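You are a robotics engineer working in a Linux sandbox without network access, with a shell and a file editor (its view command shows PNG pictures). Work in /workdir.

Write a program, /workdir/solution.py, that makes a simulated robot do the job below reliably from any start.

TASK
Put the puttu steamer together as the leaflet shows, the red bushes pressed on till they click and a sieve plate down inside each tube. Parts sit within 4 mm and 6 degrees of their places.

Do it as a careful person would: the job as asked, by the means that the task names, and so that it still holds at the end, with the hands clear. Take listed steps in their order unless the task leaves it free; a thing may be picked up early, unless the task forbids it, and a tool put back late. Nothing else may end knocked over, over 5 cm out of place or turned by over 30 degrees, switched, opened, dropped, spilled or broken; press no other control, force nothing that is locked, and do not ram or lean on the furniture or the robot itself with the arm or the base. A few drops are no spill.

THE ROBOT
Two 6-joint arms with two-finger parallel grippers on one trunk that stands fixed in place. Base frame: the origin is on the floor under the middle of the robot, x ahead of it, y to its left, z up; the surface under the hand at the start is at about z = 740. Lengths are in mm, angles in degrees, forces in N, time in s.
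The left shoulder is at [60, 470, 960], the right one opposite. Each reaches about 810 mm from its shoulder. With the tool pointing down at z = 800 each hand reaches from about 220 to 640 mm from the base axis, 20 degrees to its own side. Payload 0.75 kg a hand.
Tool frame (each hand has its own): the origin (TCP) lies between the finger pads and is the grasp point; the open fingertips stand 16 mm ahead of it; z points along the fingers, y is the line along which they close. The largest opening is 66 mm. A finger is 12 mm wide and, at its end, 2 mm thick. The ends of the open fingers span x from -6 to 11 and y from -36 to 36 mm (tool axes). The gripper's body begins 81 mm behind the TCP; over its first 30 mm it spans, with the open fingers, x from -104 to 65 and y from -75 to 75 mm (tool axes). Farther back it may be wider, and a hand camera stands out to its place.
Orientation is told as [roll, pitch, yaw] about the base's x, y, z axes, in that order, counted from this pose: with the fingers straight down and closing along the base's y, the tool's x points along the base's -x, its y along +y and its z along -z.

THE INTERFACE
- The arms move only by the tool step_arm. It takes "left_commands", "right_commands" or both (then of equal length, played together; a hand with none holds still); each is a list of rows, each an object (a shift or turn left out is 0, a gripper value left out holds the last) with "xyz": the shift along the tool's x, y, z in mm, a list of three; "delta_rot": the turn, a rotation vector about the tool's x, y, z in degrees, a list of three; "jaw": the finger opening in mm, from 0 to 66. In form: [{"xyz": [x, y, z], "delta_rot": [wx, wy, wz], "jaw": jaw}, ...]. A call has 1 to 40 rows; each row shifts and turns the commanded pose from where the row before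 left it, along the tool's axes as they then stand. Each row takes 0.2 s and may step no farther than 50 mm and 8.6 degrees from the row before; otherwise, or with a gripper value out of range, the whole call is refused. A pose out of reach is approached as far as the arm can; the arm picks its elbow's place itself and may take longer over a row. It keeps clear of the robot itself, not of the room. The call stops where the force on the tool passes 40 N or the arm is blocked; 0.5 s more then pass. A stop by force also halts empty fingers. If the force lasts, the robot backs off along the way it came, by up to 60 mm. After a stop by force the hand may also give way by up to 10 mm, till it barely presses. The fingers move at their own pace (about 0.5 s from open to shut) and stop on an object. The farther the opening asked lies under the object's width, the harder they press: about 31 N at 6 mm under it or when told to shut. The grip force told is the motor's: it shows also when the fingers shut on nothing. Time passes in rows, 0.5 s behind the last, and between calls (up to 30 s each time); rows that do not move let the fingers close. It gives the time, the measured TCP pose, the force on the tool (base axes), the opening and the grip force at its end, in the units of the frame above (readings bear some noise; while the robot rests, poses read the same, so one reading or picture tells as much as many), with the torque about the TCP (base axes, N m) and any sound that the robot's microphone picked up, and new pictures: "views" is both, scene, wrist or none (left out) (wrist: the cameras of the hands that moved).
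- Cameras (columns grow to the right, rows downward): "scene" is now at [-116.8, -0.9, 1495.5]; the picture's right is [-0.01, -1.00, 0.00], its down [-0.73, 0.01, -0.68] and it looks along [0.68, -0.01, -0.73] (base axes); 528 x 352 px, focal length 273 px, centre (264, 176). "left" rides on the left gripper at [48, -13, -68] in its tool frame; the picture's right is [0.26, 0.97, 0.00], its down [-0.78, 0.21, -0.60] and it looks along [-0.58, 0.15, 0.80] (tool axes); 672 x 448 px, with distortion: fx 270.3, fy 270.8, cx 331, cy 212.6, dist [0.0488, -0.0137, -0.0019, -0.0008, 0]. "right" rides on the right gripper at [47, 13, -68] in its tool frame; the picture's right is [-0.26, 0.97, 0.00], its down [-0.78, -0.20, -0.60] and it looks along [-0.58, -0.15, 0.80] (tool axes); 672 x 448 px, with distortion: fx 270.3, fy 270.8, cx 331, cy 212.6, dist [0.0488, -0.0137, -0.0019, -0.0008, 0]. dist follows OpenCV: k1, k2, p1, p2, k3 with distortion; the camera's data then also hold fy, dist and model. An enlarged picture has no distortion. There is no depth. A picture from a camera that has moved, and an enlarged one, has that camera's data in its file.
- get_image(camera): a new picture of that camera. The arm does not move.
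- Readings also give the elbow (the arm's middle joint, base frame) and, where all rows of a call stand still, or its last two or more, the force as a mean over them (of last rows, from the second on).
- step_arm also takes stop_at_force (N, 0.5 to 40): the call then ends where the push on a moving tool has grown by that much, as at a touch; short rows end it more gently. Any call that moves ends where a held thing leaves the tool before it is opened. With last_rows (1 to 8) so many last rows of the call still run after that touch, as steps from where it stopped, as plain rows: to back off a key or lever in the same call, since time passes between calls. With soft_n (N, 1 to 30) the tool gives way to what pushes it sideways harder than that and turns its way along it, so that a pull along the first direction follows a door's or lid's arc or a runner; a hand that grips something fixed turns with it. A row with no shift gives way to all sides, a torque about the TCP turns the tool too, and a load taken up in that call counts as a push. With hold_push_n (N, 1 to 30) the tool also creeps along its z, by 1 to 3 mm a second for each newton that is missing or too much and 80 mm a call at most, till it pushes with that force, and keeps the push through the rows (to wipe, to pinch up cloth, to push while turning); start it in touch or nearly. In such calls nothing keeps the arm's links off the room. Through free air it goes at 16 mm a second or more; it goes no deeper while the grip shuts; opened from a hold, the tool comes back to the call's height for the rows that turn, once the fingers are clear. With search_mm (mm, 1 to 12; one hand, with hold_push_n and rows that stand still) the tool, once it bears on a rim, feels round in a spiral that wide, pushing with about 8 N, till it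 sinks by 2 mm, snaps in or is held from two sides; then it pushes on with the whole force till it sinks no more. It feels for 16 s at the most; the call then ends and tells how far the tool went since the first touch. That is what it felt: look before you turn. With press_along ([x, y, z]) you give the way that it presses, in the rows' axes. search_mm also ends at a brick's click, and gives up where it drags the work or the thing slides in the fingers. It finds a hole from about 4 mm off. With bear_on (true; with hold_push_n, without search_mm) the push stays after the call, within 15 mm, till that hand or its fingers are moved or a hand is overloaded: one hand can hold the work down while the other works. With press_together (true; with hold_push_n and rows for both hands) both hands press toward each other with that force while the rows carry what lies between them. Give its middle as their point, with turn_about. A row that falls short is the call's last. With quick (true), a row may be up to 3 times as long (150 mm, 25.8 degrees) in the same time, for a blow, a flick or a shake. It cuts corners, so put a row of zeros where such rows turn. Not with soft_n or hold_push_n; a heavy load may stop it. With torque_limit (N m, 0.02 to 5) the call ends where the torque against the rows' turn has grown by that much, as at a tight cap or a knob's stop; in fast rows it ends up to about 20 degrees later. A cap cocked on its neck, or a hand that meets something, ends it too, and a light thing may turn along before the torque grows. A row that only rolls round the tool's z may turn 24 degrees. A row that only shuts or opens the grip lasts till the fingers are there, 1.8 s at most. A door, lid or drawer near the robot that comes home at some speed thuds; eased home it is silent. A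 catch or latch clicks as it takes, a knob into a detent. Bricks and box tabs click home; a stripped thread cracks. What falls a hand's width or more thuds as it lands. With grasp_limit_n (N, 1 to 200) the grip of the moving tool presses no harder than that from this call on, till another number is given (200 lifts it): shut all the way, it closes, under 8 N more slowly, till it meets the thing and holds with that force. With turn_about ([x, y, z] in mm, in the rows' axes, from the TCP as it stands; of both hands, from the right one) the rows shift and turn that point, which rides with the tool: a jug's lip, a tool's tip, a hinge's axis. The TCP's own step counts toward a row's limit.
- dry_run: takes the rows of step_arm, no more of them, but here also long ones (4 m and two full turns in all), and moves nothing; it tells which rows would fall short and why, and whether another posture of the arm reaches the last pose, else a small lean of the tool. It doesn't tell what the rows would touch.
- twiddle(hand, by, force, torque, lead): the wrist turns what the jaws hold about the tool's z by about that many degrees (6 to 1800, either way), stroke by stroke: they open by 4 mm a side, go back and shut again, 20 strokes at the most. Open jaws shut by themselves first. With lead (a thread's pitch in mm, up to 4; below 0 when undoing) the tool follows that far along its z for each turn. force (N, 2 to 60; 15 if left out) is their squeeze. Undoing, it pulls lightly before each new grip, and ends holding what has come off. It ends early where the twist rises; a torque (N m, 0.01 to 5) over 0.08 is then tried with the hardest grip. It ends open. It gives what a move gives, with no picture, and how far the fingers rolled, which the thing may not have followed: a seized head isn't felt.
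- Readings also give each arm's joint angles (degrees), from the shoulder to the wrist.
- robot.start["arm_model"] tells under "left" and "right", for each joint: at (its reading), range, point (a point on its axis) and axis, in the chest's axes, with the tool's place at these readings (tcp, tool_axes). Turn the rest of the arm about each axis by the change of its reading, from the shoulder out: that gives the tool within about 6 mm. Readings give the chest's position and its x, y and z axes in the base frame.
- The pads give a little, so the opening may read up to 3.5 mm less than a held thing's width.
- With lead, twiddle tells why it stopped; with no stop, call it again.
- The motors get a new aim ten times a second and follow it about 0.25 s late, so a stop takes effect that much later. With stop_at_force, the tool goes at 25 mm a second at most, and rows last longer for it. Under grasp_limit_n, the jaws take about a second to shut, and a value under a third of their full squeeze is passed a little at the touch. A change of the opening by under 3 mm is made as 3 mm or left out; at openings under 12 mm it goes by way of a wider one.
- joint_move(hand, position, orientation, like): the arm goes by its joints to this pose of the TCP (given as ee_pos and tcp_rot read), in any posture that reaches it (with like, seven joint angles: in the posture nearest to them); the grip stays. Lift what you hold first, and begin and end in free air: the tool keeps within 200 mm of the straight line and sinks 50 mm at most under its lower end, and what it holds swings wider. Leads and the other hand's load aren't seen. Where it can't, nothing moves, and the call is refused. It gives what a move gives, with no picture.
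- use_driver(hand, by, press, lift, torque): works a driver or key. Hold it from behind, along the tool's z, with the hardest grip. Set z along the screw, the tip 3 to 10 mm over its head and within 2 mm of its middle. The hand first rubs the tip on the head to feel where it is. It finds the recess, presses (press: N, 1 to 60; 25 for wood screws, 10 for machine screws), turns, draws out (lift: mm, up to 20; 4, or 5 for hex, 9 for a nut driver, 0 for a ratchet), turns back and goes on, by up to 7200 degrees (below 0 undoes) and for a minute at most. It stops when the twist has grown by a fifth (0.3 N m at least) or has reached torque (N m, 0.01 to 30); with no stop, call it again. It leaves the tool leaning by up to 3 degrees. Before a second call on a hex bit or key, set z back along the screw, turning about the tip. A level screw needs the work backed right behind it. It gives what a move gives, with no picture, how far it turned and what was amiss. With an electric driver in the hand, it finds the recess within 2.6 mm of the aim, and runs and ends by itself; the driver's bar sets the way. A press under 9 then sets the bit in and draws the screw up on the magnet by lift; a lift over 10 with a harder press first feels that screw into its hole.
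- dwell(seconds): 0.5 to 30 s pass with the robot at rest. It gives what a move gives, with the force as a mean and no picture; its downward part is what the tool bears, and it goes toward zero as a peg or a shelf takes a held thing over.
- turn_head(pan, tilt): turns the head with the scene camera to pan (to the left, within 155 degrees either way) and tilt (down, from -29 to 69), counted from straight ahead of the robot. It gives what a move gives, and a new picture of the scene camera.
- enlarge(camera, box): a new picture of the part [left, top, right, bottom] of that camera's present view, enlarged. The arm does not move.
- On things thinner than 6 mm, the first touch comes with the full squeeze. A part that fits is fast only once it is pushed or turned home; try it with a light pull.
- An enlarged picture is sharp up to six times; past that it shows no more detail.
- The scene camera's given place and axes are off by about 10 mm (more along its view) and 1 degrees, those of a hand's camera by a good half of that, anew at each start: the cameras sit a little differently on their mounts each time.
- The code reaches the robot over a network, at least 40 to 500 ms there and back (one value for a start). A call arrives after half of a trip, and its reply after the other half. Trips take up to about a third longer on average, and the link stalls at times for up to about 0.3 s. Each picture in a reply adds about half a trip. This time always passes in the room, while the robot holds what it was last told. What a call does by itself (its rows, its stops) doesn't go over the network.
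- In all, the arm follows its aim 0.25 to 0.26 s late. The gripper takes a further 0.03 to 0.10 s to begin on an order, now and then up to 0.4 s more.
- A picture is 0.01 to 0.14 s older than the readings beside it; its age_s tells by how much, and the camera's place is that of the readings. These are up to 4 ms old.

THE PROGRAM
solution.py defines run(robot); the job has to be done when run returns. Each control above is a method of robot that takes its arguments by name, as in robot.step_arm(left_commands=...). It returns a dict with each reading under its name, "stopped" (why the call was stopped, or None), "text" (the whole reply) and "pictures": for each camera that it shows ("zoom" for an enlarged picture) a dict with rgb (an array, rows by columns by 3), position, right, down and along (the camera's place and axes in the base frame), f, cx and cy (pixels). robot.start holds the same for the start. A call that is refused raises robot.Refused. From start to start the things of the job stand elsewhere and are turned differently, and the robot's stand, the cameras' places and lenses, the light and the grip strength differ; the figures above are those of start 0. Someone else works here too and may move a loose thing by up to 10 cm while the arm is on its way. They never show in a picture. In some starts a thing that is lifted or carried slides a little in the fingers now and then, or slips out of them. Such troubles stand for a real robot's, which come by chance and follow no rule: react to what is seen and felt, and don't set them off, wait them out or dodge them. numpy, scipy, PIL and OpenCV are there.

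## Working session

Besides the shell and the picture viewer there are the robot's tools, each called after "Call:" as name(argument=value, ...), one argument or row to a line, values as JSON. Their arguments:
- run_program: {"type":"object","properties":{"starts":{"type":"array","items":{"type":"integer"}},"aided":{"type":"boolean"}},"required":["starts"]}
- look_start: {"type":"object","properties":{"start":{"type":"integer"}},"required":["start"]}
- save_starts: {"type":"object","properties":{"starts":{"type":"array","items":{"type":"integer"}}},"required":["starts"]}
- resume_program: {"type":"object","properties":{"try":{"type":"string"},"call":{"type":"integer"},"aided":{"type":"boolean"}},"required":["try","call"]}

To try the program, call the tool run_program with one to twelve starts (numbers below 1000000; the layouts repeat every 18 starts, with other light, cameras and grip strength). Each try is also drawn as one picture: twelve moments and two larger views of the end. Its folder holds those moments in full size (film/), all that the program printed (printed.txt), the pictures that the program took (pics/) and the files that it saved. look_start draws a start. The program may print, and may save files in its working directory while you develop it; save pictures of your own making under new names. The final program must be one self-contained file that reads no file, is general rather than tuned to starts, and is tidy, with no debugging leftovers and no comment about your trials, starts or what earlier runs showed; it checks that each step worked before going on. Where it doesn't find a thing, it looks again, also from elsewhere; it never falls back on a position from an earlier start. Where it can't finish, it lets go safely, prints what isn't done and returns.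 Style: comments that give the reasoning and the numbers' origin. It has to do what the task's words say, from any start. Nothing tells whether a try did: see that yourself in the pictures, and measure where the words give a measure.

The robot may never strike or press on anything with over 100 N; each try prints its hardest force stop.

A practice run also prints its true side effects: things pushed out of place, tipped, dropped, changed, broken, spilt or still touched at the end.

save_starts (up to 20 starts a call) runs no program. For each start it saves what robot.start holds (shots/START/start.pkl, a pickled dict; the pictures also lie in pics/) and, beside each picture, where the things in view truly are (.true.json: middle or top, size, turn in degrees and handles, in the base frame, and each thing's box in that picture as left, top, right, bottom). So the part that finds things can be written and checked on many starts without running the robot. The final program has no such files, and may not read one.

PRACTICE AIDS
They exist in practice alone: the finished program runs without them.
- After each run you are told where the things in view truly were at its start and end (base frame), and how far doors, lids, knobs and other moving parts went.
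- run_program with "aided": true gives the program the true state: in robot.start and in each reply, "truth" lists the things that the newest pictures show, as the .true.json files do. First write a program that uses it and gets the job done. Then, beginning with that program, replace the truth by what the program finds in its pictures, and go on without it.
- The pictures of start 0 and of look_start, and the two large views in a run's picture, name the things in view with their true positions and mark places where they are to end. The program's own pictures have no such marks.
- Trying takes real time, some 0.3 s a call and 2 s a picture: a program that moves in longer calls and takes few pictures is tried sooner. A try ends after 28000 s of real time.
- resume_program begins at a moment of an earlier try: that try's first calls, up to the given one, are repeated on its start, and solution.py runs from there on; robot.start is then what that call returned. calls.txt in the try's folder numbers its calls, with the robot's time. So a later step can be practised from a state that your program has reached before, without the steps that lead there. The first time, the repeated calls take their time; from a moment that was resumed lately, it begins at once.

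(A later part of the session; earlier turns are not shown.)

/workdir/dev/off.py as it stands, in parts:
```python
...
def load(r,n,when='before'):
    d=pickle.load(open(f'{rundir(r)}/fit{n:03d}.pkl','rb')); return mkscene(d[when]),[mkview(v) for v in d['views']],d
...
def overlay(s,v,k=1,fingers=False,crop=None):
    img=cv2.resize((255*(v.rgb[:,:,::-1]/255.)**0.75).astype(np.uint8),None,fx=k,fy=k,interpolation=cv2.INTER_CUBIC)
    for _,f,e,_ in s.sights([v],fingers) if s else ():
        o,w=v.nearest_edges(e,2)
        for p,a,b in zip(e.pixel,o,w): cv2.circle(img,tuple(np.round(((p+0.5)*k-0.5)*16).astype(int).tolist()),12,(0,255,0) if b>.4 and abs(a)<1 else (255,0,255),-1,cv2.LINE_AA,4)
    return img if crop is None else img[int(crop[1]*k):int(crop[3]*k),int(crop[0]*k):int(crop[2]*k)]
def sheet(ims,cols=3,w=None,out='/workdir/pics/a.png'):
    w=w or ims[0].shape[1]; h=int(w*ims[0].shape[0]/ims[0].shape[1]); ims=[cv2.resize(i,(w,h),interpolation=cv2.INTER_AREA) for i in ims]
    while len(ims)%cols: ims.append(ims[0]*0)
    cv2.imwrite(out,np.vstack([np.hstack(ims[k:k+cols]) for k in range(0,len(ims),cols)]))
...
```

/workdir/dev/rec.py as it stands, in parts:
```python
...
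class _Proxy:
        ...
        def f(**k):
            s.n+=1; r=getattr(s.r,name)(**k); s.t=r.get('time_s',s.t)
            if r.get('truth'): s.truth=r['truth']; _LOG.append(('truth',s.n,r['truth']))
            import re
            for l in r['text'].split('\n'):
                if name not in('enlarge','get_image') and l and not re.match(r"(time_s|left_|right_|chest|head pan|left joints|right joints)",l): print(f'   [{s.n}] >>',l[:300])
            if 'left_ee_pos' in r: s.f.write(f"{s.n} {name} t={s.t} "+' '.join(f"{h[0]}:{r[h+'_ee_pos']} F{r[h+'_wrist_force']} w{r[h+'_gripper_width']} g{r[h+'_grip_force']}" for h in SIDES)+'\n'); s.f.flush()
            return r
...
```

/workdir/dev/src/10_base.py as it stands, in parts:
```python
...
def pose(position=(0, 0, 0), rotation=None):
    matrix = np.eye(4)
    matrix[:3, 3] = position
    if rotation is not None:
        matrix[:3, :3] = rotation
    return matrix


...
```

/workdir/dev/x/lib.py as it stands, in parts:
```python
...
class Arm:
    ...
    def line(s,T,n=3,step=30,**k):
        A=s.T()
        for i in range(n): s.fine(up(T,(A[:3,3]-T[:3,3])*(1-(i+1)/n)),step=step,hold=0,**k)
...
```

```bash
cd /workdir; cat dev/src/70*.py dev/src/90*.py dev/rec.py dev/off.py; head -c 5000 runs/017_start0/printed.txt
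```

```text
# ---------------------------------------------------------------------------- finding the parts

TABLE_BOX = (190, 800, -620, 680)  # what either arm can reach of the table
KIT = ((POT, 1), (LID, 1), (BUSH, 3), (TUBE, 3), (CAP, 3), (SIEVE, 3))
SURE = 0.5  # the share of its visible edges that a thing has to show to count as there


def radius_of(shape):
    return max(outer for _, _, outer, _, _ in shape.bulk)


def is_free(scene, shape, position, joints):
    """Whether that shape could stand there, among the things that are known to be on the table."""
    for thing in scene.things:
        offset = carry(inverse(thing.pose(joints)), position)
        if thing.shape is LEAFLET:
            # Its drawings look like parts that stand behind it.
            if offset[0] > -15 and abs(offset[1]) < BOARD_WIDTH / 2 + 15:
                return False
        elif thing.parent is None and np.hypot(*offset[:2]) < 0.9 * (
                radius_of(thing.shape) + radius_of(shape)):
            return False
    return True


def detect(scene, view, shape, box):
    """Places in the box where the view shows that shape on the table, the likeliest first."""
    step = 4 if view.camera == "scene" else 2.5  # in either about 2 px, the edge maps' leeway
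    round_shape = shape._replace(patches=[patch for patch in shape.patches if patch[0].at == MIDDLE])
    for share, place in scene.scan(view, round_shape, box, step, yaws=[0])[:30]:
        x, y = place[:2, 3]
        if share > 0.6 * SURE and is_free(scene, shape, place[:3, 3], view.joints):
            yield from scene.scan(view, shape, (x - 6, x + 6, y - 6, y + 6), 1)[:1]


def survey(body):
    """Finds leaflet and parts with the head camera."""
    scene = body.scene
    for arm in body.arms.values():
        arm.park()
    overview, = body.look(scene=None)
    _, place = scene.scan(overview, LEAFLET, (450, 830, -400, 600), 8)[0]
    Thing(scene, LEAFLET, place, on_table(30, yaw=5))
    view = body.table_view()
    for shape, count in KIT:
        for share, place in sorted(detect(scene, view, shape, TABLE_BOX), key=lambda one: -one[0]):
            if is_free(scene, shape, place[:3, 3], view.joints):
                print(shape.name, round(share, 2), place[:2, 3].round())
                if share > SURE and len(scene.of(shape)) < count:
                    Thing(scene, shape, place, on_table(30, yaw=5 * (shape is LID)))
    return view


def calibration_poses(arm, count):
    """Poses from which the hand camera has several parts in sight, with the joints as far apart
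    as may be, so that the error of each can be told from the others'."""
    parts = np.array([thing.pose()[:3, 3] + 30 * Z for thing in arm.scene.things
                      if thing.shape is not LEAFLET])
    planner, lens, options = arm.planner(), arm.body.lenses[arm.side], []
    for target, distance, swing, tilt in product(parts, (240, 380), (-110, -50, 0, 50, 110),
                                                 (-30, -5, 25)):
        tool = arm.viewpoint(target, distance, swing, tilt)
        seen = carry(inverse(tool @ arm.scene.cameras[arm.side].local), parts)
        pixels = lens.project(seen)
        # The fingers fill the lower half of the picture, and far parts tell little.
        sights = (lens.inside(pixels) & (pixels[:, 1] < lens.centre[1]) & (seen[:, 2] > 0)
                  & (np.linalg.norm(seen, axis=1) < 520)).sum()
        if sights >= 3 and planner.clear(tool, 55, slack=-8):  # the arm may yet be 40 mm off
            options.append((sights, tool, arm.joints_for(tool) * (3, 2, 2, 1.5, 1.5, 0.7)))
    chosen = [max(options, key=lambda option: option[0])]
    while len(chosen) < count:
        chosen.append(max(options, key=lambda option: min(option[0], 6) ** 0.5 * min(
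            np.linalg.norm(option[2] - other[2]) for other in chosen)))
    return [tool for _, tool, _ in chosen]


def calibrate(body, table_view):
    scene, views = body.scene, [table_view]
    start = scene.snapshot()
    scene.fit(views, search=False)
    for side, arm in body.arms.items():
        arm.set_jaw(OPEN)
        for tool in calibration_poses(arm, 10):
            arm.travel(tool, margin=50)
            views += body.look(**{side: None})
            scene.fit(views[-1:], fingers=True)
        arm.park()
    # The first views were weighed while the estimate was still far off; weigh all once more.
    return scene.fit(views, search=False, fingers=True, since=start)


def run(robot):
    body = Body(robot)
    view = survey(body)
    calibrate(body, view)


# ---- dev recorder
import pickle as _pk, time as _time
np.set_printoptions(precision=2,suppress=True,linewidth=200)
_LOG=[]; _R=None
class _Proxy:
    def __init__(s,r): s.r=r; s.start=r.start; s.Refused=r.Refused; s.n=0; s.truth=[]; s.t=0; s.f=open('replies.txt','w')
    def __getattr__(s,name):
        def f(**k):
            s.n+=1; r=getattr(s.r,name)(**k); s.t=r.get('time_s',s.t)
            if r.get('truth'): s.truth=r['truth']; _LOG.append(('truth',s.n,r['truth']))
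            import re
            for l in r['text'].split('\n'):
                if name not in('enlarge','get_image') and l and not re.match(r"(time_s|left_|right_|chest|head pan|left joints|right joints)",l): print(f'   [{s.n}] >>',l[:300])
            if 'left_ee_pos' in r: s.f.write(f"{s.n} {name} t={s.t} "+' '.join(f"{h[0]}:{r[h+'_ee_pos']} F{r[h+'_wrist_force']} w{r[h+'_gripper_width']} g{r[h+'_grip_force']}" for h in SIDES)+'\n'); s.f.flush()
            return r
        return f
_init=View.__init__
def _vinit(s,picture,*a):
    _init(s,picture,*a); s.n=_R.n if _R else 0
    s.png=cv2.imencode('.png',picture['rgb'],[cv2.IMWRITE_PNG_COMPRESSION,1])[1].tobytes(); s.meta={k:v for k,v in picture.items() if k!='rgb'}
View.__init__=_vinit
def _dump_view(v): return dict(png=v.png,meta=v.meta,camera=v.camera,joints=v.joints,jaws=v.jaws,n=v.n)
def _dump_scene(s):
    ix={id(f):i for i,f in enumerate(s.frames)}
    return dict(frames=[(ix.get(id(f.parent)),f.local,f.shape.name if isinstance(f,Thing) else None,f in s.things) for f in s.frames],cov=s.covariance.astype(np.float64).copy())
_fit=Scene.fit; _NF=[0]
def _sfit(s,views,search=True,fingers=False,since=None,**k):
    before=_dump_scene(s); t=_time.process_time(); out=_fit(s,views,search,fingers,since,**k)
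    if _R:
        _NF[0]+=1; _pk.dump(dict(before=before,after=_dump_scene(s),views=[_dump_view(v) for v in views],args=(search,fingers,since),n=_R.n,truth=_R.truth),open(f'fit{_NF[0]:03d}.pkl','wb'))
        if _VERB: print(f'  fit{_NF[0]} n={_R.n} cpu={_time.process_time()-t:.1f}',' '.join(f"{getattr(getattr(f,'shape',0),'name','tip')}:{c[1]/c[0]:.2f}/{c[0]:.0f}" for f,c in out.items()))
    return out
Scene.fit=_sfit; _VERB=True
_run=run
def run(robot):
    global _R
    _R=_Proxy(robot); t=_time.process_time()
    try: _run(_R)
    finally: _pk.dump(_LOG,open('log.pkl','wb')); print('cpu',round(_time.process_time()-t),'calls',_R.n)
"""offline tools: load recorded fits, draw overlays"""
import glob,pickle,sys,os
exec(''.join(open(f).read() for f in sorted(glob.glob('/workdir/dev/src/*.py'))))
np.set_printoptions(precision=2,suppress=True,linewidth=200)
SH={s.name:s for s in(POT,LID,BUSH,TUBE,SIEVE,CAP,LEAFLET)}
TN={'steamer pot':'pot','nozzle lid':'lid','rubber bush':'bush','puttu tube':'tube','sieve plate':'sieve','vented cap':'cap','leaflet':'leaflet'}
def mkview(d):
    rgb=cv2.imdecode(np.frombuffer(d['png'],np.uint8),1); v=View({**d['meta'],'rgb':rgb},d['camera'],d['joints'],d['jaws']); v.rgb=rgb; v.n=d['n']; return v
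def mkscene(d):
    s=Scene(np.eye(4),{h:np.eye(4) for h in SIDES})
    for p,l,name,live in d['frames'][len(s.frames):]:
        t=Thing(s,SH[name],l,np.zeros(6))
        if not live: s.things.remove(t)
    for f,(p,l,name,live) in zip(s.frames,d['frames']): f.parent=None if p is None else s.frames[p]; f.local=l
    s.covariance=d['cov'].copy(); return s
def rundir(r): return r if '/' in str(r) else glob.glob(f'/workdir/runs/*{r}')[-1]
def load(r,n,when='before'):
    d=pickle.load(open(f'{rundir(r)}/fit{n:03d}.pkl','rb')); return mkscene(d[when]),[mkview(v) for v in d['views']],d
def nfits(r): return len(glob.glob(rundir(r)+'/fit*.pkl'))
def overlay(s,v,k=1,fingers=False,crop=None):
    img=cv2.resize((255*(v.rgb[:,:,::-1]/255.)**0.75).astype(np.uint8),None,fx=k,fy=k,interpolation=cv2.INTER_CUBIC)
    for _,f,e,_ in s.sights([v],fingers) if s else ():
        o,w=v.nearest_edges(e,2)
        for p,a,b in zip(e.pixel,o,w): cv2.circle(img,tuple(np.round(((p+0.5)*k-0.5)*16).astype(int).tolist()),12,(0,255,0) if b>.4 and abs(a)<1 else (255,0,255),-1,cv2.LINE_AA,4)
    return img if crop is None else img[int(crop[1]*k):int(crop[3]*k),int(crop[0]*k):int(crop[2]*k)]
def sheet(ims,cols=3,w=None,out='/workdir/pics/a.png'):
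    w=w or ims[0].shape[1]; h=int(w*ims[0].shape[0]/ims[0].shape[1]); ims=[cv2.resize(i,(w,h),interpolation=cv2.INTER_AREA) for i in ims]
    while len(ims)%cols: ims.append(ims[0]*0)
    cv2.imwrite(out,np.vstack([np.hstack(ims[k:k+cols]) for k in range(0,len(ims),cols)]))
def truth0(r):
    T={}
    for e in pickle.load(open(rundir(r)+'/log.pkl','rb')):
        if e[0]=='truth':
            for t in e[2]: T.setdefault((TN.get(t['name']),tuple(t['centre'])),t)
    return T
def cs(c): return ' '.join(f"{getattr(getattr(f,'shape',0),'name','tip')}:{c[1]/c[0]:.2f}/{c[0]:.0f}" for f,c in c.items())
pot 0.93 [446. -22.]
pot 0.4 [404. 218.]
pot 0.34 [760. 528.]
lid 0.96 [450. 240.]
lid 0.26 [266. -54.]
bush 0.75 [280.  44.]
bush 0.74 [278. 398.]
bush 0.41 [478. 714.]
bush 0.41 [478. 720.]
bush 0.31 [416. 722.]
tube 0.91 [ 512. -288.]
tube 0.89 [ 664. -446.]
tube 0.85 [ 332. -464.]
cap 0.95 [ 454. -194.]
cap 0.86 [ 448. -492.]
cap 0.69 [268. -54.]
cap 0.46 [ 608. -112.]
cap 0.44 [ 412. -314.]
cap 0.42 [ 266. -296.]
cap 0.37 [ 598. -350.]
cap 0.36 [ 580. -316.]
sieve 1.0 [ 624. -116.]
sieve 1.0 [ 420. -322.]
sieve 0.67 [ 280. -302.]
sieve 0.54 [ 714. -480.]
sieve 0.54 [ 714. -480.]
sieve 0.54 [ 718. -474.]
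sieve 0.54 [ 718. -474.]
sieve 0.47 [ 810. -522.]
sieve 0.47 [ 640. -334.]
sieve 0.47 [ 804. -538.]
sieve 0.44 [ 622. -346.]
sieve 0.42 [ 426. -564.]
sieve 0.42 [ 426. -564.]
sieve 0.4 [530. 704.]
sieve 0.36 [460. 704.]
sieve 0.35 [ 586. -330.]
  fit1 n=16 cpu=0.1 leaflet:0.72/90 pot:0.88/160 lid:0.96/182 bush:0.71/110 bush:0.76/91 tube:0.69/162 tube:0.68/142 tube:0.71/171 cap:0.94/80 cap:0.86/70 cap:0.90/59 sieve:1.00/37 sieve:1.00/40 sieve:1.00/25
  fit2 n=21 cpu=0.1 leaflet:0.80/30 pot:0.72/160 lid:0.90/39 bush:0.68/50 sieve:0.89/18 tip:0.12/60
  fit3 n=25 cpu=0.1 leaflet:0.60/57 pot:0.52/30 lid:0.94/147 bush:0.80/44 tip:0.13/60
  fit4 n=29 cpu=0.1 leaflet:0.15/26 pot:0.57/160 bush:0.71/93 tube:0.45/68 tube:0.56/52 tube:0.49/52 cap:0.73/29 cap:0.46/37 sieve:1.00/14 sieve:1.00/15 tip:0.19/60
  fit5 n=33 cpu=0.1 leaflet:1.00/27 pot:0.93/87 lid:0.91/142 bush:0.66/97 bush:0.67/42 cap:0.96/52 tip:0.15/60
  fit6 n=38 cpu=0.1 pot:0.86/73 lid:1.00/10 bush:0.71/93 tube:0.65/30 cap:0.83/45 cap:0.98/51 sieve:1.00/16 tip:0.10/60
  fit7 n=42 cpu=0.1 pot:0.51/115 tube:0.54/89 tube:0.59/55 cap:0.40/25 tip:0.12/60
  fit8 n=46 cpu=0.1 leaflet:0.91/35 pot:0.45/133 lid:0.77/43 bush:0.71/92 bush:0.66/65 cap:0.64/47 tip:0.12/60
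  fit9 n=50 cpu=0.1 pot:0.96/76 bush:0.59/93 cap:0.90/48 cap:0.96/51 sieve:1.00/17 tip:0.13/60
  fit10 n=54 cpu=0.1 leaflet:0.71/21 pot:0.74/58 tube:0.42/45 cap:0.87/55 sieve:1.00/26 tip:0.11/60
  fit11 n=58 cpu=0.1 leaflet:0.40/48 pot:0.50/149 lid:0.82/173 tube:0.47/56 tube:0.47/46 tube:0.40/45 cap:0.57/33 sieve:1.00/16 tip:0.23/60
  fit12 n=64 cpu=0.1 pot:0.78/55 tube:0.67/97 tube:0.52/52 tube:0.61/70 cap:1.00/52 sieve:1.00/23 sieve:1.00/23 sieve:1.00/13 tip:0.20/60
  fit13 n=68 cpu=0.1 bush:0.60/33 tube:0.49/86 tube:0.42/57 tube:0.60/123 cap:0.79/42 cap:0.85/13 cap:0.77/39 sieve:1.00/16 sieve:1.00/25 sieve:1.00/10 tip:0.20/60
   [69] >> right hand out of reach, approached as far as the arm can: row 19 (row 19: the arm would meet the robot's body; short by 9.0 mm and 2.0 degrees)
  fit14 n=72 cpu=0.1 pot:0.61/54 tube:0.44/60 tube:0.51/49 tube:0.48/68 cap:0.87/39 cap:0.76/33 sieve:1.00/16 sieve:1.00/19 tip:0.17/60
   [73] >> right hand out of reach, approached as far as the arm can: row 1 (row 1: the arm would meet the robot's body; short by 32.0 mm and 1.0 degrees)
  fit15 n=76 cpu=0.1 pot:0.67/54 tube:0.45/60 tube:0.51/49 tube:0.43/68 cap:0.85/39 cap:0.78/33 sieve:1.00/16 sieve:1.00/19 tip:0.17/60
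   [77] >> right hand out of reach, approached as far as the arm can: row 6 (row 6: joint 5 at its end (1 is at the shoulder); short by 10.0 mm and 3.0 degrees)
  fit16 n=80 cpu=0.1 tube:0.65/26 tube:0.55/76 cap:0.77/43 tip:0.15/60
   [81] >> right hand out of reach, approached as far as the arm can: row 1 (row 1: joint 5 at its end (1 is at the shoulder); short by 14.0 mm and 7.0 degrees)
   [82] >> right hand out of reach, approached as far as the arm can: row 3 (row 3: joint 5 at its end (1 is at the shoulder); short by 2.0 mm and 3.0 degrees)
  fit17 n=85 cpu=0.1 tube:0.66/29 tube:0.51/76 cap:0.77/39 sieve:1.00/19 tip:0.17/60
   [86] >> right hand out of reach, approached as far as the arm can: row 4 (row 4: joint 5 at its end (1 is at the shoulder); short by 9.0 mm and 8.0 degrees)
   [87] >> right hand out of reach, approached as far as the arm can: row 4 (row 4: joint 5 at its end (1 is at the shoulder); short by 9.0 mm and 7.0 degrees)
  fit18 n=90 cpu=0.1 tube:0.72/54 tube:0.54/74 cap:0.85/40 sieve:1.00/18 tip:0.17/60
   [91] >> right hand out of reach, approached as far as the arm can: row 1 (row 1: joint 5 at its end (1 is at the shoulder); short by 13.0 mm and 6.0 degrees)
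  fit19 n=95 cpu=0.1 tube:0.53/56 tube:0.55/76 cap:0.81/43 sieve:1.00/20 tip:0.15/60
   [96] >> right hand out of reach, approached as far as the arm can: row 5 (row 5: joint 5 at its end (1 is at the shoulder); short by 6.0 mm and 3.0 degrees)
  fit20 n=99 cpu=0.1 tube:0.91/11 tube:0.53/74 cap:0.74/35 sieve:1.00/19 sieve:1.00/14 tip:0.22/60
   [100] >> right hand out of reach, approached as far as the arm can: row 1 (row 1: joint 5 at its end (1 is at the shoulder); short by 30.0 mm and 7.0 degrees)
  fit21 n=103 cpu=0.1 tube:1.00/10 tube:0.51/74 cap:0.78/27 sieve:1.00/19 sieve:1.00/13 tip:0.23/60
   [104] >> right hand out of reach, approached as far as the arm can: row 1 (row 1: joint 5 at its end (1 is at the shoulde
```

```bash
cd /workdir; sed -n 18,50p runs/017_start0/replies.txt | cut -c1-220; sed -n 60,80p runs/017_start0/calls.txt | cut -c1-200; ls runs/017_start0 | head -50; python3 -c "
import pickle
d=pickle.load(open('shots/0/start.pkl','rb'));print(d['text'][:3000])"
```

```text
30 step_arm t=45.8 l:[340.3, 92.1, 1039.4] F[6.0, -6.3, 2.1] w66.0 g0.1 r:[246.6, -451.1, 1134.1] F[0.7, 0.3, 0.6] w66.0 g0.1
31 dwell t=47.0 l:[339.6, 92.4, 1039.4] F[7.1, -6.1, 2.8] w66.0 g0.1 r:[246.5, -451.1, 1134.2] F[0.2, 0.6, 0.0] w66.0 g0.0
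33 dwell t=48.2 l:[339.6, 92.5, 1039.5] F[6.7, -5.5, 2.4] w66.0 g0.1 r:[246.5, -451.1, 1134.2] F[1.9, 0.5, 0.0] w66.0 g0.1
34 step_arm t=57.0 l:[182.4, 102.1, 1081.3] F[-1.1, 5.1, -1.9] w66.0 g0.1 r:[246.3, -451.2, 1134.4] F[0.9, -0.2, 0.6] w66.0 g0.0
35 step_arm t=58.0 l:[195.7, 55.6, 1073.8] F[0.1, 6.4, -3.8] w66.0 g0.1 r:[246.3, -451.2, 1134.4] F[0.6, 0.0, 0.4] w66.0 g0.0
36 dwell t=59.2 l:[196.1, 54.7, 1073.9] F[-1.2, 6.4, -2.3] w66.0 g0.1 r:[246.3, -451.2, 1134.6] F[0.7, 0.6, 0.7] w66.0 g0.1
38 dwell t=60.4 l:[196.2, 54.6, 1074.0] F[0.2, 6.2, -3.1] w66.0 g0.1 r:[246.3, -451.2, 1134.6] F[1.6, -0.1, 0.6] w66.0 g0.0
39 step_arm t=65.0 l:[363.9, 50.9, 883.4] F[3.6, -6.2, -1.1] w66.0 g0.0 r:[246.2, -451.3, 1134.7] F[1.2, 0.0, -0.1] w66.0 g0.1
40 dwell t=66.1 l:[364.3, 50.8, 883.7] F[4.2, -5.8, -0.4] w66.0 g0.2 r:[246.2, -451.3, 1134.7] F[0.6, -0.2, 0.5] w66.0 g0.1
42 dwell t=67.3 l:[364.4, 50.9, 883.8] F[3.3, -5.3, -1.0] w66.0 g0.2 r:[246.2, -451.3, 1134.7] F[1.4, 0.4, 0.6] w66.0 g0.1
43 step_arm t=70.7 l:[81.3, 66.2, 1000.0] F[0.4, 0.4, -3.2] w66.0 g0.0 r:[246.2, -451.3, 1134.8] F[0.8, 0.2, 0.2] w66.0 g0.1
44 dwell t=71.8 l:[81.0, 66.3, 1000.6] F[0.2, -0.5, -3.1] w66.0 g0.2 r:[246.1, -451.3, 1134.8] F[0.3, -0.8, -0.4] w66.0 g0.1
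46 dwell t=73.2 l:[80.9, 66.1, 1001.1] F[0.5, -0.3, -2.4] w66.0 g0.1 r:[246.1, -451.3, 1134.8] F[-0.4, 0.1, 0.1] w66.0 g0.1
47 step_arm t=78.8 l:[326.5, 73.2, 1069.8] F[-3.9, 8.3, -4.8] w66.0 g0.0 r:[246.1, -451.3, 1134.9] F[0.4, 0.6, 0.1] w66.0 g0.0
48 dwell t=79.9 l:[326.8, 73.1, 1070.0] F[-5.4, 6.9, -3.8] w66.0 g0.1 r:[246.0, -451.3, 1134.9] F[1.0, -0.4, 0.8] w66.0 g0.0
50 dwell t=81.1 l:[327.0, 73.1, 1070.1] F[-3.9, 7.4, -4.0] w66.0 g0.1 r:[246.0, -451.3, 1134.9] F[1.3, 0.5, -0.9] w66.0 g0.1
51 step_arm t=85.7 l:[461.2, 12.8, 980.8] F[0.8, 0.6, -1.1] w66.0 g0.0 r:[246.0, -451.3, 1134.9] F[0.1, -0.2, 1.1] w66.0 g0.0
52 dwell t=86.8 l:[461.4, 12.8, 981.3] F[-0.2, 0.8, -2.7] w66.0 g0.1 r:[246.0, -451.3, 1134.9] F[0.0, 0.2, 0.1] w66.0 g0.0
54 dwell t=88.1 l:[461.4, 13.1, 981.9] F[0.4, 0.8, -2.4] w66.0 g0.0 r:[246.0, -451.3, 1135.0] F[0.1, -0.6, -0.2] w66.0 g0.1
55 step_arm t=91.9 l:[416.4, 335.4, 889.7] F[5.4, -1.2, -2.4] w66.0 g0.1 r:[245.9, -451.3, 1135.0] F[0.4, -0.4, -0.1] w66.0 g0.0
56 dwell t=93.0 l:[415.6, 335.9, 889.5] F[4.6, -1.7, -2.9] w66.0 g0.1 r:[245.9, -451.3, 1135.0] F[-0.5, -0.4, -0.1] w66.0 g0.1
58 dwell t=94.2 l:[415.4, 336.0, 889.5] F[4.2, -1.8, -1.0] w66.0 g0.1 r:[245.9, -451.3, 1135.0] F[0.4, -0.9, -0.2] w66.0 g0.1
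59 step_arm t=97.5 l:[247.6, 463.2, 1135.7] F[-0.2, -0.6, -3.7] w66.0 g0.1 r:[245.9, -451.3, 1135.0] F[0.1, -0.3, 0.4] w66.0 g0.1
60 step_arm t=98.4 l:[246.9, 463.4, 1136.6] F[0.5, -0.8, -3.0] w66.0 g0.1 r:[245.9, -451.3, 1135.0] F[0.3, 0.7, -0.2] w66.0 g0.0
61 step_arm t=102.3 l:[246.7, 463.8, 1137.6] F[0.3, -1.0, -1.5] w66.0 g0.1 r:[399.3, -154.3, 1064.6] F[-7.2, -7.3, -4.9] w66.0 g0.2
62 dwell t=103.4 l:[246.7, 463.8, 1137.8] F[1.0, -0.6, -2.8] w66.0 g0.1 r:[399.2, -153.0, 1064.8] F[-6.9, -6.7, -4.1] w66.0 g0.1
64 dwell t=104.6 l:[246.7, 463.8, 1138.0] F[1.0, -1.4, -2.1] w66.0 g0.1 r:[399.3, -152.8, 1065.0] F[-6.8, -5.9, -4.7] w66.0 g0.2
65 step_arm t=107.6 l:[246.7, 463.6, 1138.2] F[1.4, -0.2, -0.4] w66.0 g0.0 r:[221.9, -370.5, 1009.6] F[1.5, 2.7, 2.3] w66.0 g0.0
66 dwell t=108.7 l:[246.7, 463.6, 1138.3] F[1.3, -0.8, -0.8] w66.0 g0.1 r:[221.3, -370.9, 1008.9] F[2.0, 3.3, 2.4] w66.0 g0.1
68 dwell t=109.9 l:[246.6, 463.6, 1138.5] F[0.5, -0.9, -0.9] w66.0 g0.2 r:[221.2, -371.0, 1008.6] F[2.4, 1.9, 2.1] w66.0 g0.0
69 step_arm t=114.6 l:[246.3, 464.0, 1138.9] F[1.4, -0.8, -0.6] w66.0 g0.0 r:[49.5, -238.7, 1138.6] F[1.4, -3.7, -4.7] w66.0 g0.0
70 dwell t=115.7 l:[246.2, 464.1, 1139.0] F[1.7, -0.1, -1.0] w66.0 g0.1 r:[48.8, -239.2, 1138.9] F[1.5, -3.6, -4.1] w66.0 g0.1
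72 dwell t=117.0 l:[246.2, 464.1, 1139.0] F[0.9, -0.4, -0.2] w66.0 g0.0 r:[48.7, -239.1, 1139.1] F[2.6, -3.5, -4.0] w66.0 g0.1
60 98.4 s step_arm
61 102.3 s step_arm
62 103.4 s dwell
63 103.5 s get_image
64 104.6 s dwell
65 107.6 s step_arm
66 108.7 s dwell
67 108.8 s get_image
68 109.9 s dwell
69 114.6 s step_arm
70 115.7 s dwell
71 115.8 s get_image
72 117.0 s dwell
73 118.0 s step_arm
74 119.1 s dwell
75 119.2 s get_image
76 120.3 s dwell
77 122.3 s step_arm
78 123.4 s dwell
79 123.5 s get_image
80 124.7 s dwell
calls.txt
film
film.png
fit001.pkl
fit002.pkl
fit003.pkl
fit004.pkl
fit005.pkl
fit006.pkl
fit007.pkl
fit008.pkl
fit009.pkl
fit010.pkl
fit011.pkl
fit012.pkl
fit013.pkl
fit014.pkl
fit015.pkl
fit016.pkl
fit017.pkl
fit018.pkl
fit019.pkl
fit020.pkl
fit021.pkl
fit022.pkl
log.pkl
pics
printed.txt
replies.txt
solution.py
time_s: 0.0
left_ee_pos: [352.6, 34.7, 1020.4]
left_tcp_rot: [0.7, 0.5, -0.1]
left_wrist_force: [0.0, 1.1, -0.5]
left_torque: [0.0, -0.01, 0.0]
left_gripper_width: 66.0
left_grip_force: 0.0
left_joint angles: [56.1, 38.8, 0.0, 39.0, 0.1, 103.1, 55.9]
left_elbow: [190.9, 276.0, 1157.1]
right_ee_pos: [420.1, -327.2, 1053.6]
right_tcp_rot: [-0.1, 0.6, 0.1]
right_wrist_force: [-0.5, -0.1, -0.1]
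right_torque: [-0.02, 0.02, 0.02]
right_gripper_width: 66.0
right_grip_force: 0.2
right_joint angles: [21.6, 5.8, 0.0, 84.0, 0.1, 90.9, 21.4]
right_elbow: [142.9, -437.2, 1252.1]
chest position: [0.1, 0.1, 960.0]
chest axes: [[1.0, 0.0, 0.0], [0.0, 1.0, 0.0], [0.0, 0.0, 1.0]]
head pan, tilt: [-0.6, 46.8]
```

View /workdir/start0/pics/000_scene.png

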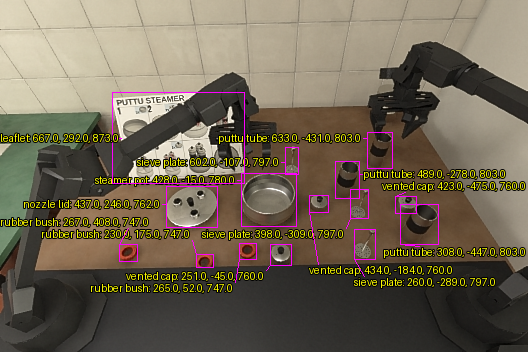

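View /workdir/runs/017_start0/film.png

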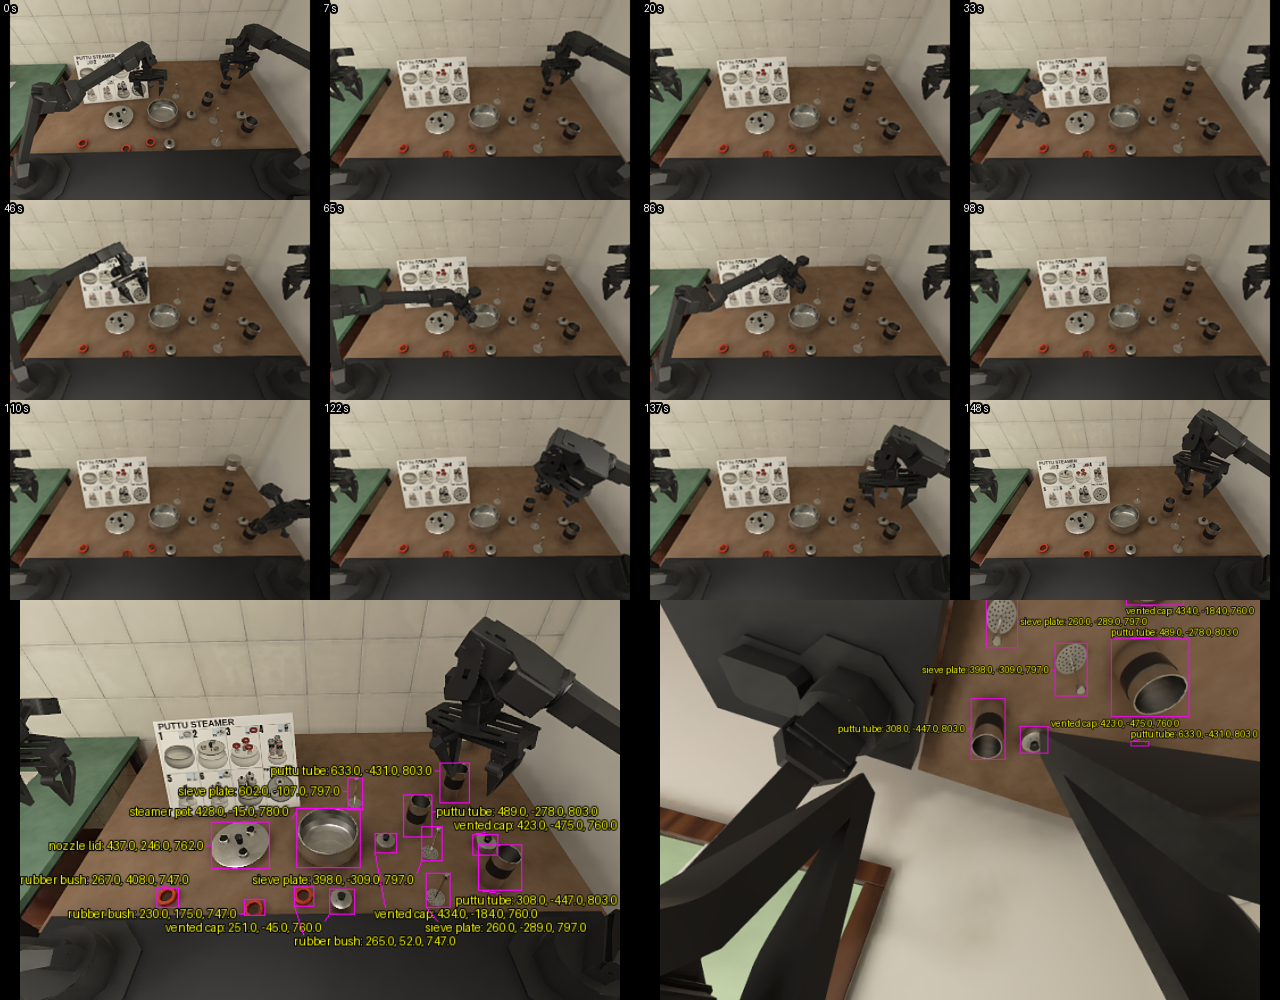

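```bash
cd /workdir/dev; cat > t1.py <<'E'
from off import *
s,vs,d=load('017_start0',22,'after')
for v in vs[1:]: print(v.camera,v.joints[v.camera].round(), s.tools[v.camera].pose(v.joints)[:3,3].round())
ims=[]
for v in (vs[2],vs[5],vs[11],vs[12]):
    ims.append(overlay(s,v,2,True,(100,150,560,448)))
sheet(ims,2,700)
E
python3 t1.py; cat fing2.py | head -60
```

```text
left [ 78.  33.  57. -24.  85.  77.] [249. -31. 993.]
left [ 41. -33. 135. -10.  56.  13.] [270. 316. 998.]
left [ 29.  23.  74.  18.  80. -76.] [456. 179. 997.]
left [44. 24. 63. 24. 96. 94.] [ 344.   87. 1047.]
left [ 87.  14.  76. -36.  93. -86.] [ 195.   62. 1063.]
left [56. 25. 93. -6. 41.  4.] [368.  51. 885.]
left [101.   9.  95. -31.  79.  94.] [ 81.  71. 992.]
left [  60.   26.   52.  -10.  102. -113.] [ 325.   75. 1067.]
left [51. 39. 48. -7. 71.  5.] [463.  11. 982.]
left [ 11.  10. 114.  24.  54. -86.] [422. 332. 895.]
right [-41.  26.  53.  -4. 105. -55.] [ 400. -153. 1057.]
right [-37. -50. 142.   5.  65. -17.] [ 224. -372. 1001.]
right [-109.  -15.   94.   22.  116. -124.] [  51. -238. 1130.]
right [-110.  -15.   94.   22.  116. -124.] [  50. -238. 1131.]
right [ -70.   -2.   75.   22.  125. -128.] [ 211. -236. 1166.]
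right [ -66.   -2.   76.   14.  126. -115.] [ 208. -240. 1153.]
right [ -59.   -3.   72.   12.  126. -113.] [ 233. -253. 1171.]
right [-63.  -8.  82.   7. 123. -83.] [ 192. -260. 1152.]
right [ -54.    1.   68.    5.  125. -114.] [ 247. -238. 1163.]
right [ -54.    1.   68.    4.  126. -114.] [ 247. -239. 1164.]
from geo2 import *
import sys; sys.path.insert(0,'x'); import lib
log,fing=pickle.load(open('/workdir/runs/008_start0/log.pkl','rb'))
def toolview(h,ps,pic,cal=True):
    v=View(pic); p,R=ps; x=CAL[h]*cal
    v.pos=R.T@(v.pos-p)+x[6:9]; v.rot=v.rot@R@rotv(np.radians(x[9:12])).T; return v
if __name__=='__main__':
    print([(f[0],f[1]) for f in fing])
    pts={'right':{0:[(227,194),(240,216),(426,147),(427,175)],2:[(262,186),(274,208),(384,157),(386,183)]},'left':{0:[(233,105),(233,138),(444,161),(430,186)],2:[(278,117),(276,148),(407,152),(394,178)]}}
    for h,o in(('left',0),('right',5)):
      for cal in (0,1):
        V={k:toolview(h,fing[o+k][2],fing[o+k][3],cal) for k in(0,2)}
        for c in(0,1):
            def res(x): return np.concatenate([V[k].project(np.array([x[0],x[3]+s*(fing[o+k][1]/2+x[1]),x[2]]))-pts[h][k][c+(s>0)*2] for k in V for s in(-1,1)])
            r=least_squares(res,[0,0,16,0]); print(h,cal,c,r.x,np.abs(r.fun).max())
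    ims=[]
    for i in(0,4,5,9):
        im=fing[i][3]['rgb'][60:290,170:515,::-1]; ims.append(cv2.resize((255*(im/255.)**0.6).astype(np.uint8),None,fx=2,fy=2,interpolation=cv2.INTER_CUBIC))
    cv2.imwrite('/workdir/pics/a.png',np.vstack([np.hstack(ims[:2]),np.hstack(ims[2:])]))
```

View /workdir/pics/a.png

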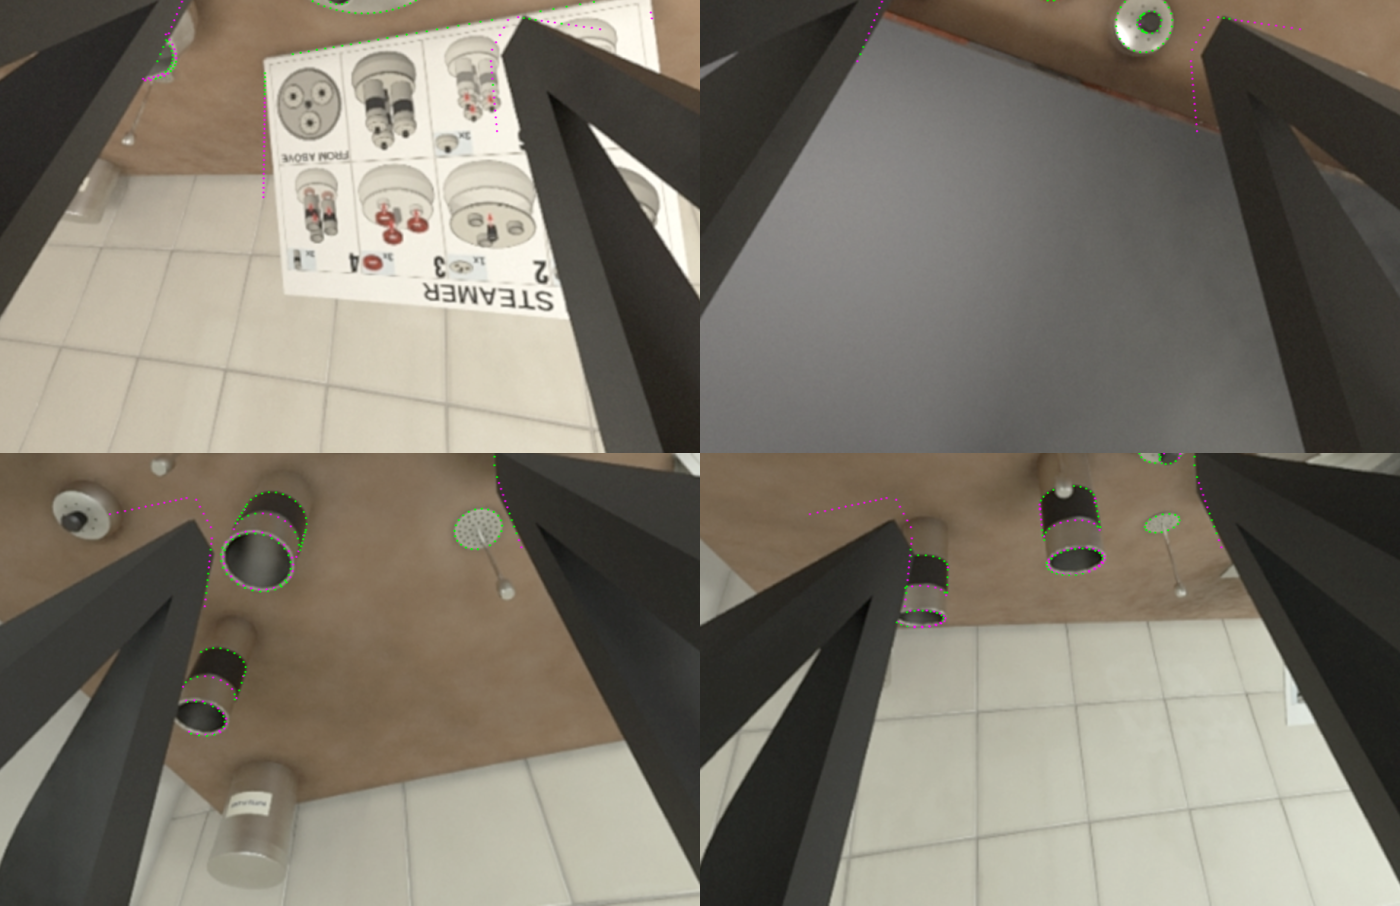

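```bash
cd /workdir/dev; cat > t2.py <<'E'
from off import *
log,fing=pickle.load(open('/workdir/runs/008_start0/log.pkl','rb'))
print([(f[0],f[1]) for f in fing])
ims=[]
for i in (0,2,5,7):
    im=fing[i][3]['rgb'][60:330,130:540,::-1]; im=cv2.resize((255*(im/255.)**0.6).astype(np.uint8),None,fx=2,fy=2,interpolation=cv2.INTER_CUBIC)
    for u in range(150,540,50): cv2.line(im,((u-130)*2,0),((u-130)*2,8),(0,0,255)); cv2.putText(im,str(u),((u-130)*2,20),0,0.4,(0,0,255))
    for v in range(100,330,50): cv2.line(im,(0,(v-60)*2),(8,(v-60)*2),(0,0,255)); cv2.putText(im,str(v),(10,(v-60)*2),0,0.4,(0,0,255))
    ims.append(im)
sheet(ims,2)
E
python3 t2.py
```

```text
[('left', 66.0), ('left', 54.9), ('left', 40.0), ('left', 20.1), ('left', 0.0), ('right', 66.0), ('right', 54.9), ('right', 40.0), ('right', 20.1), ('right', 0.0)]
```

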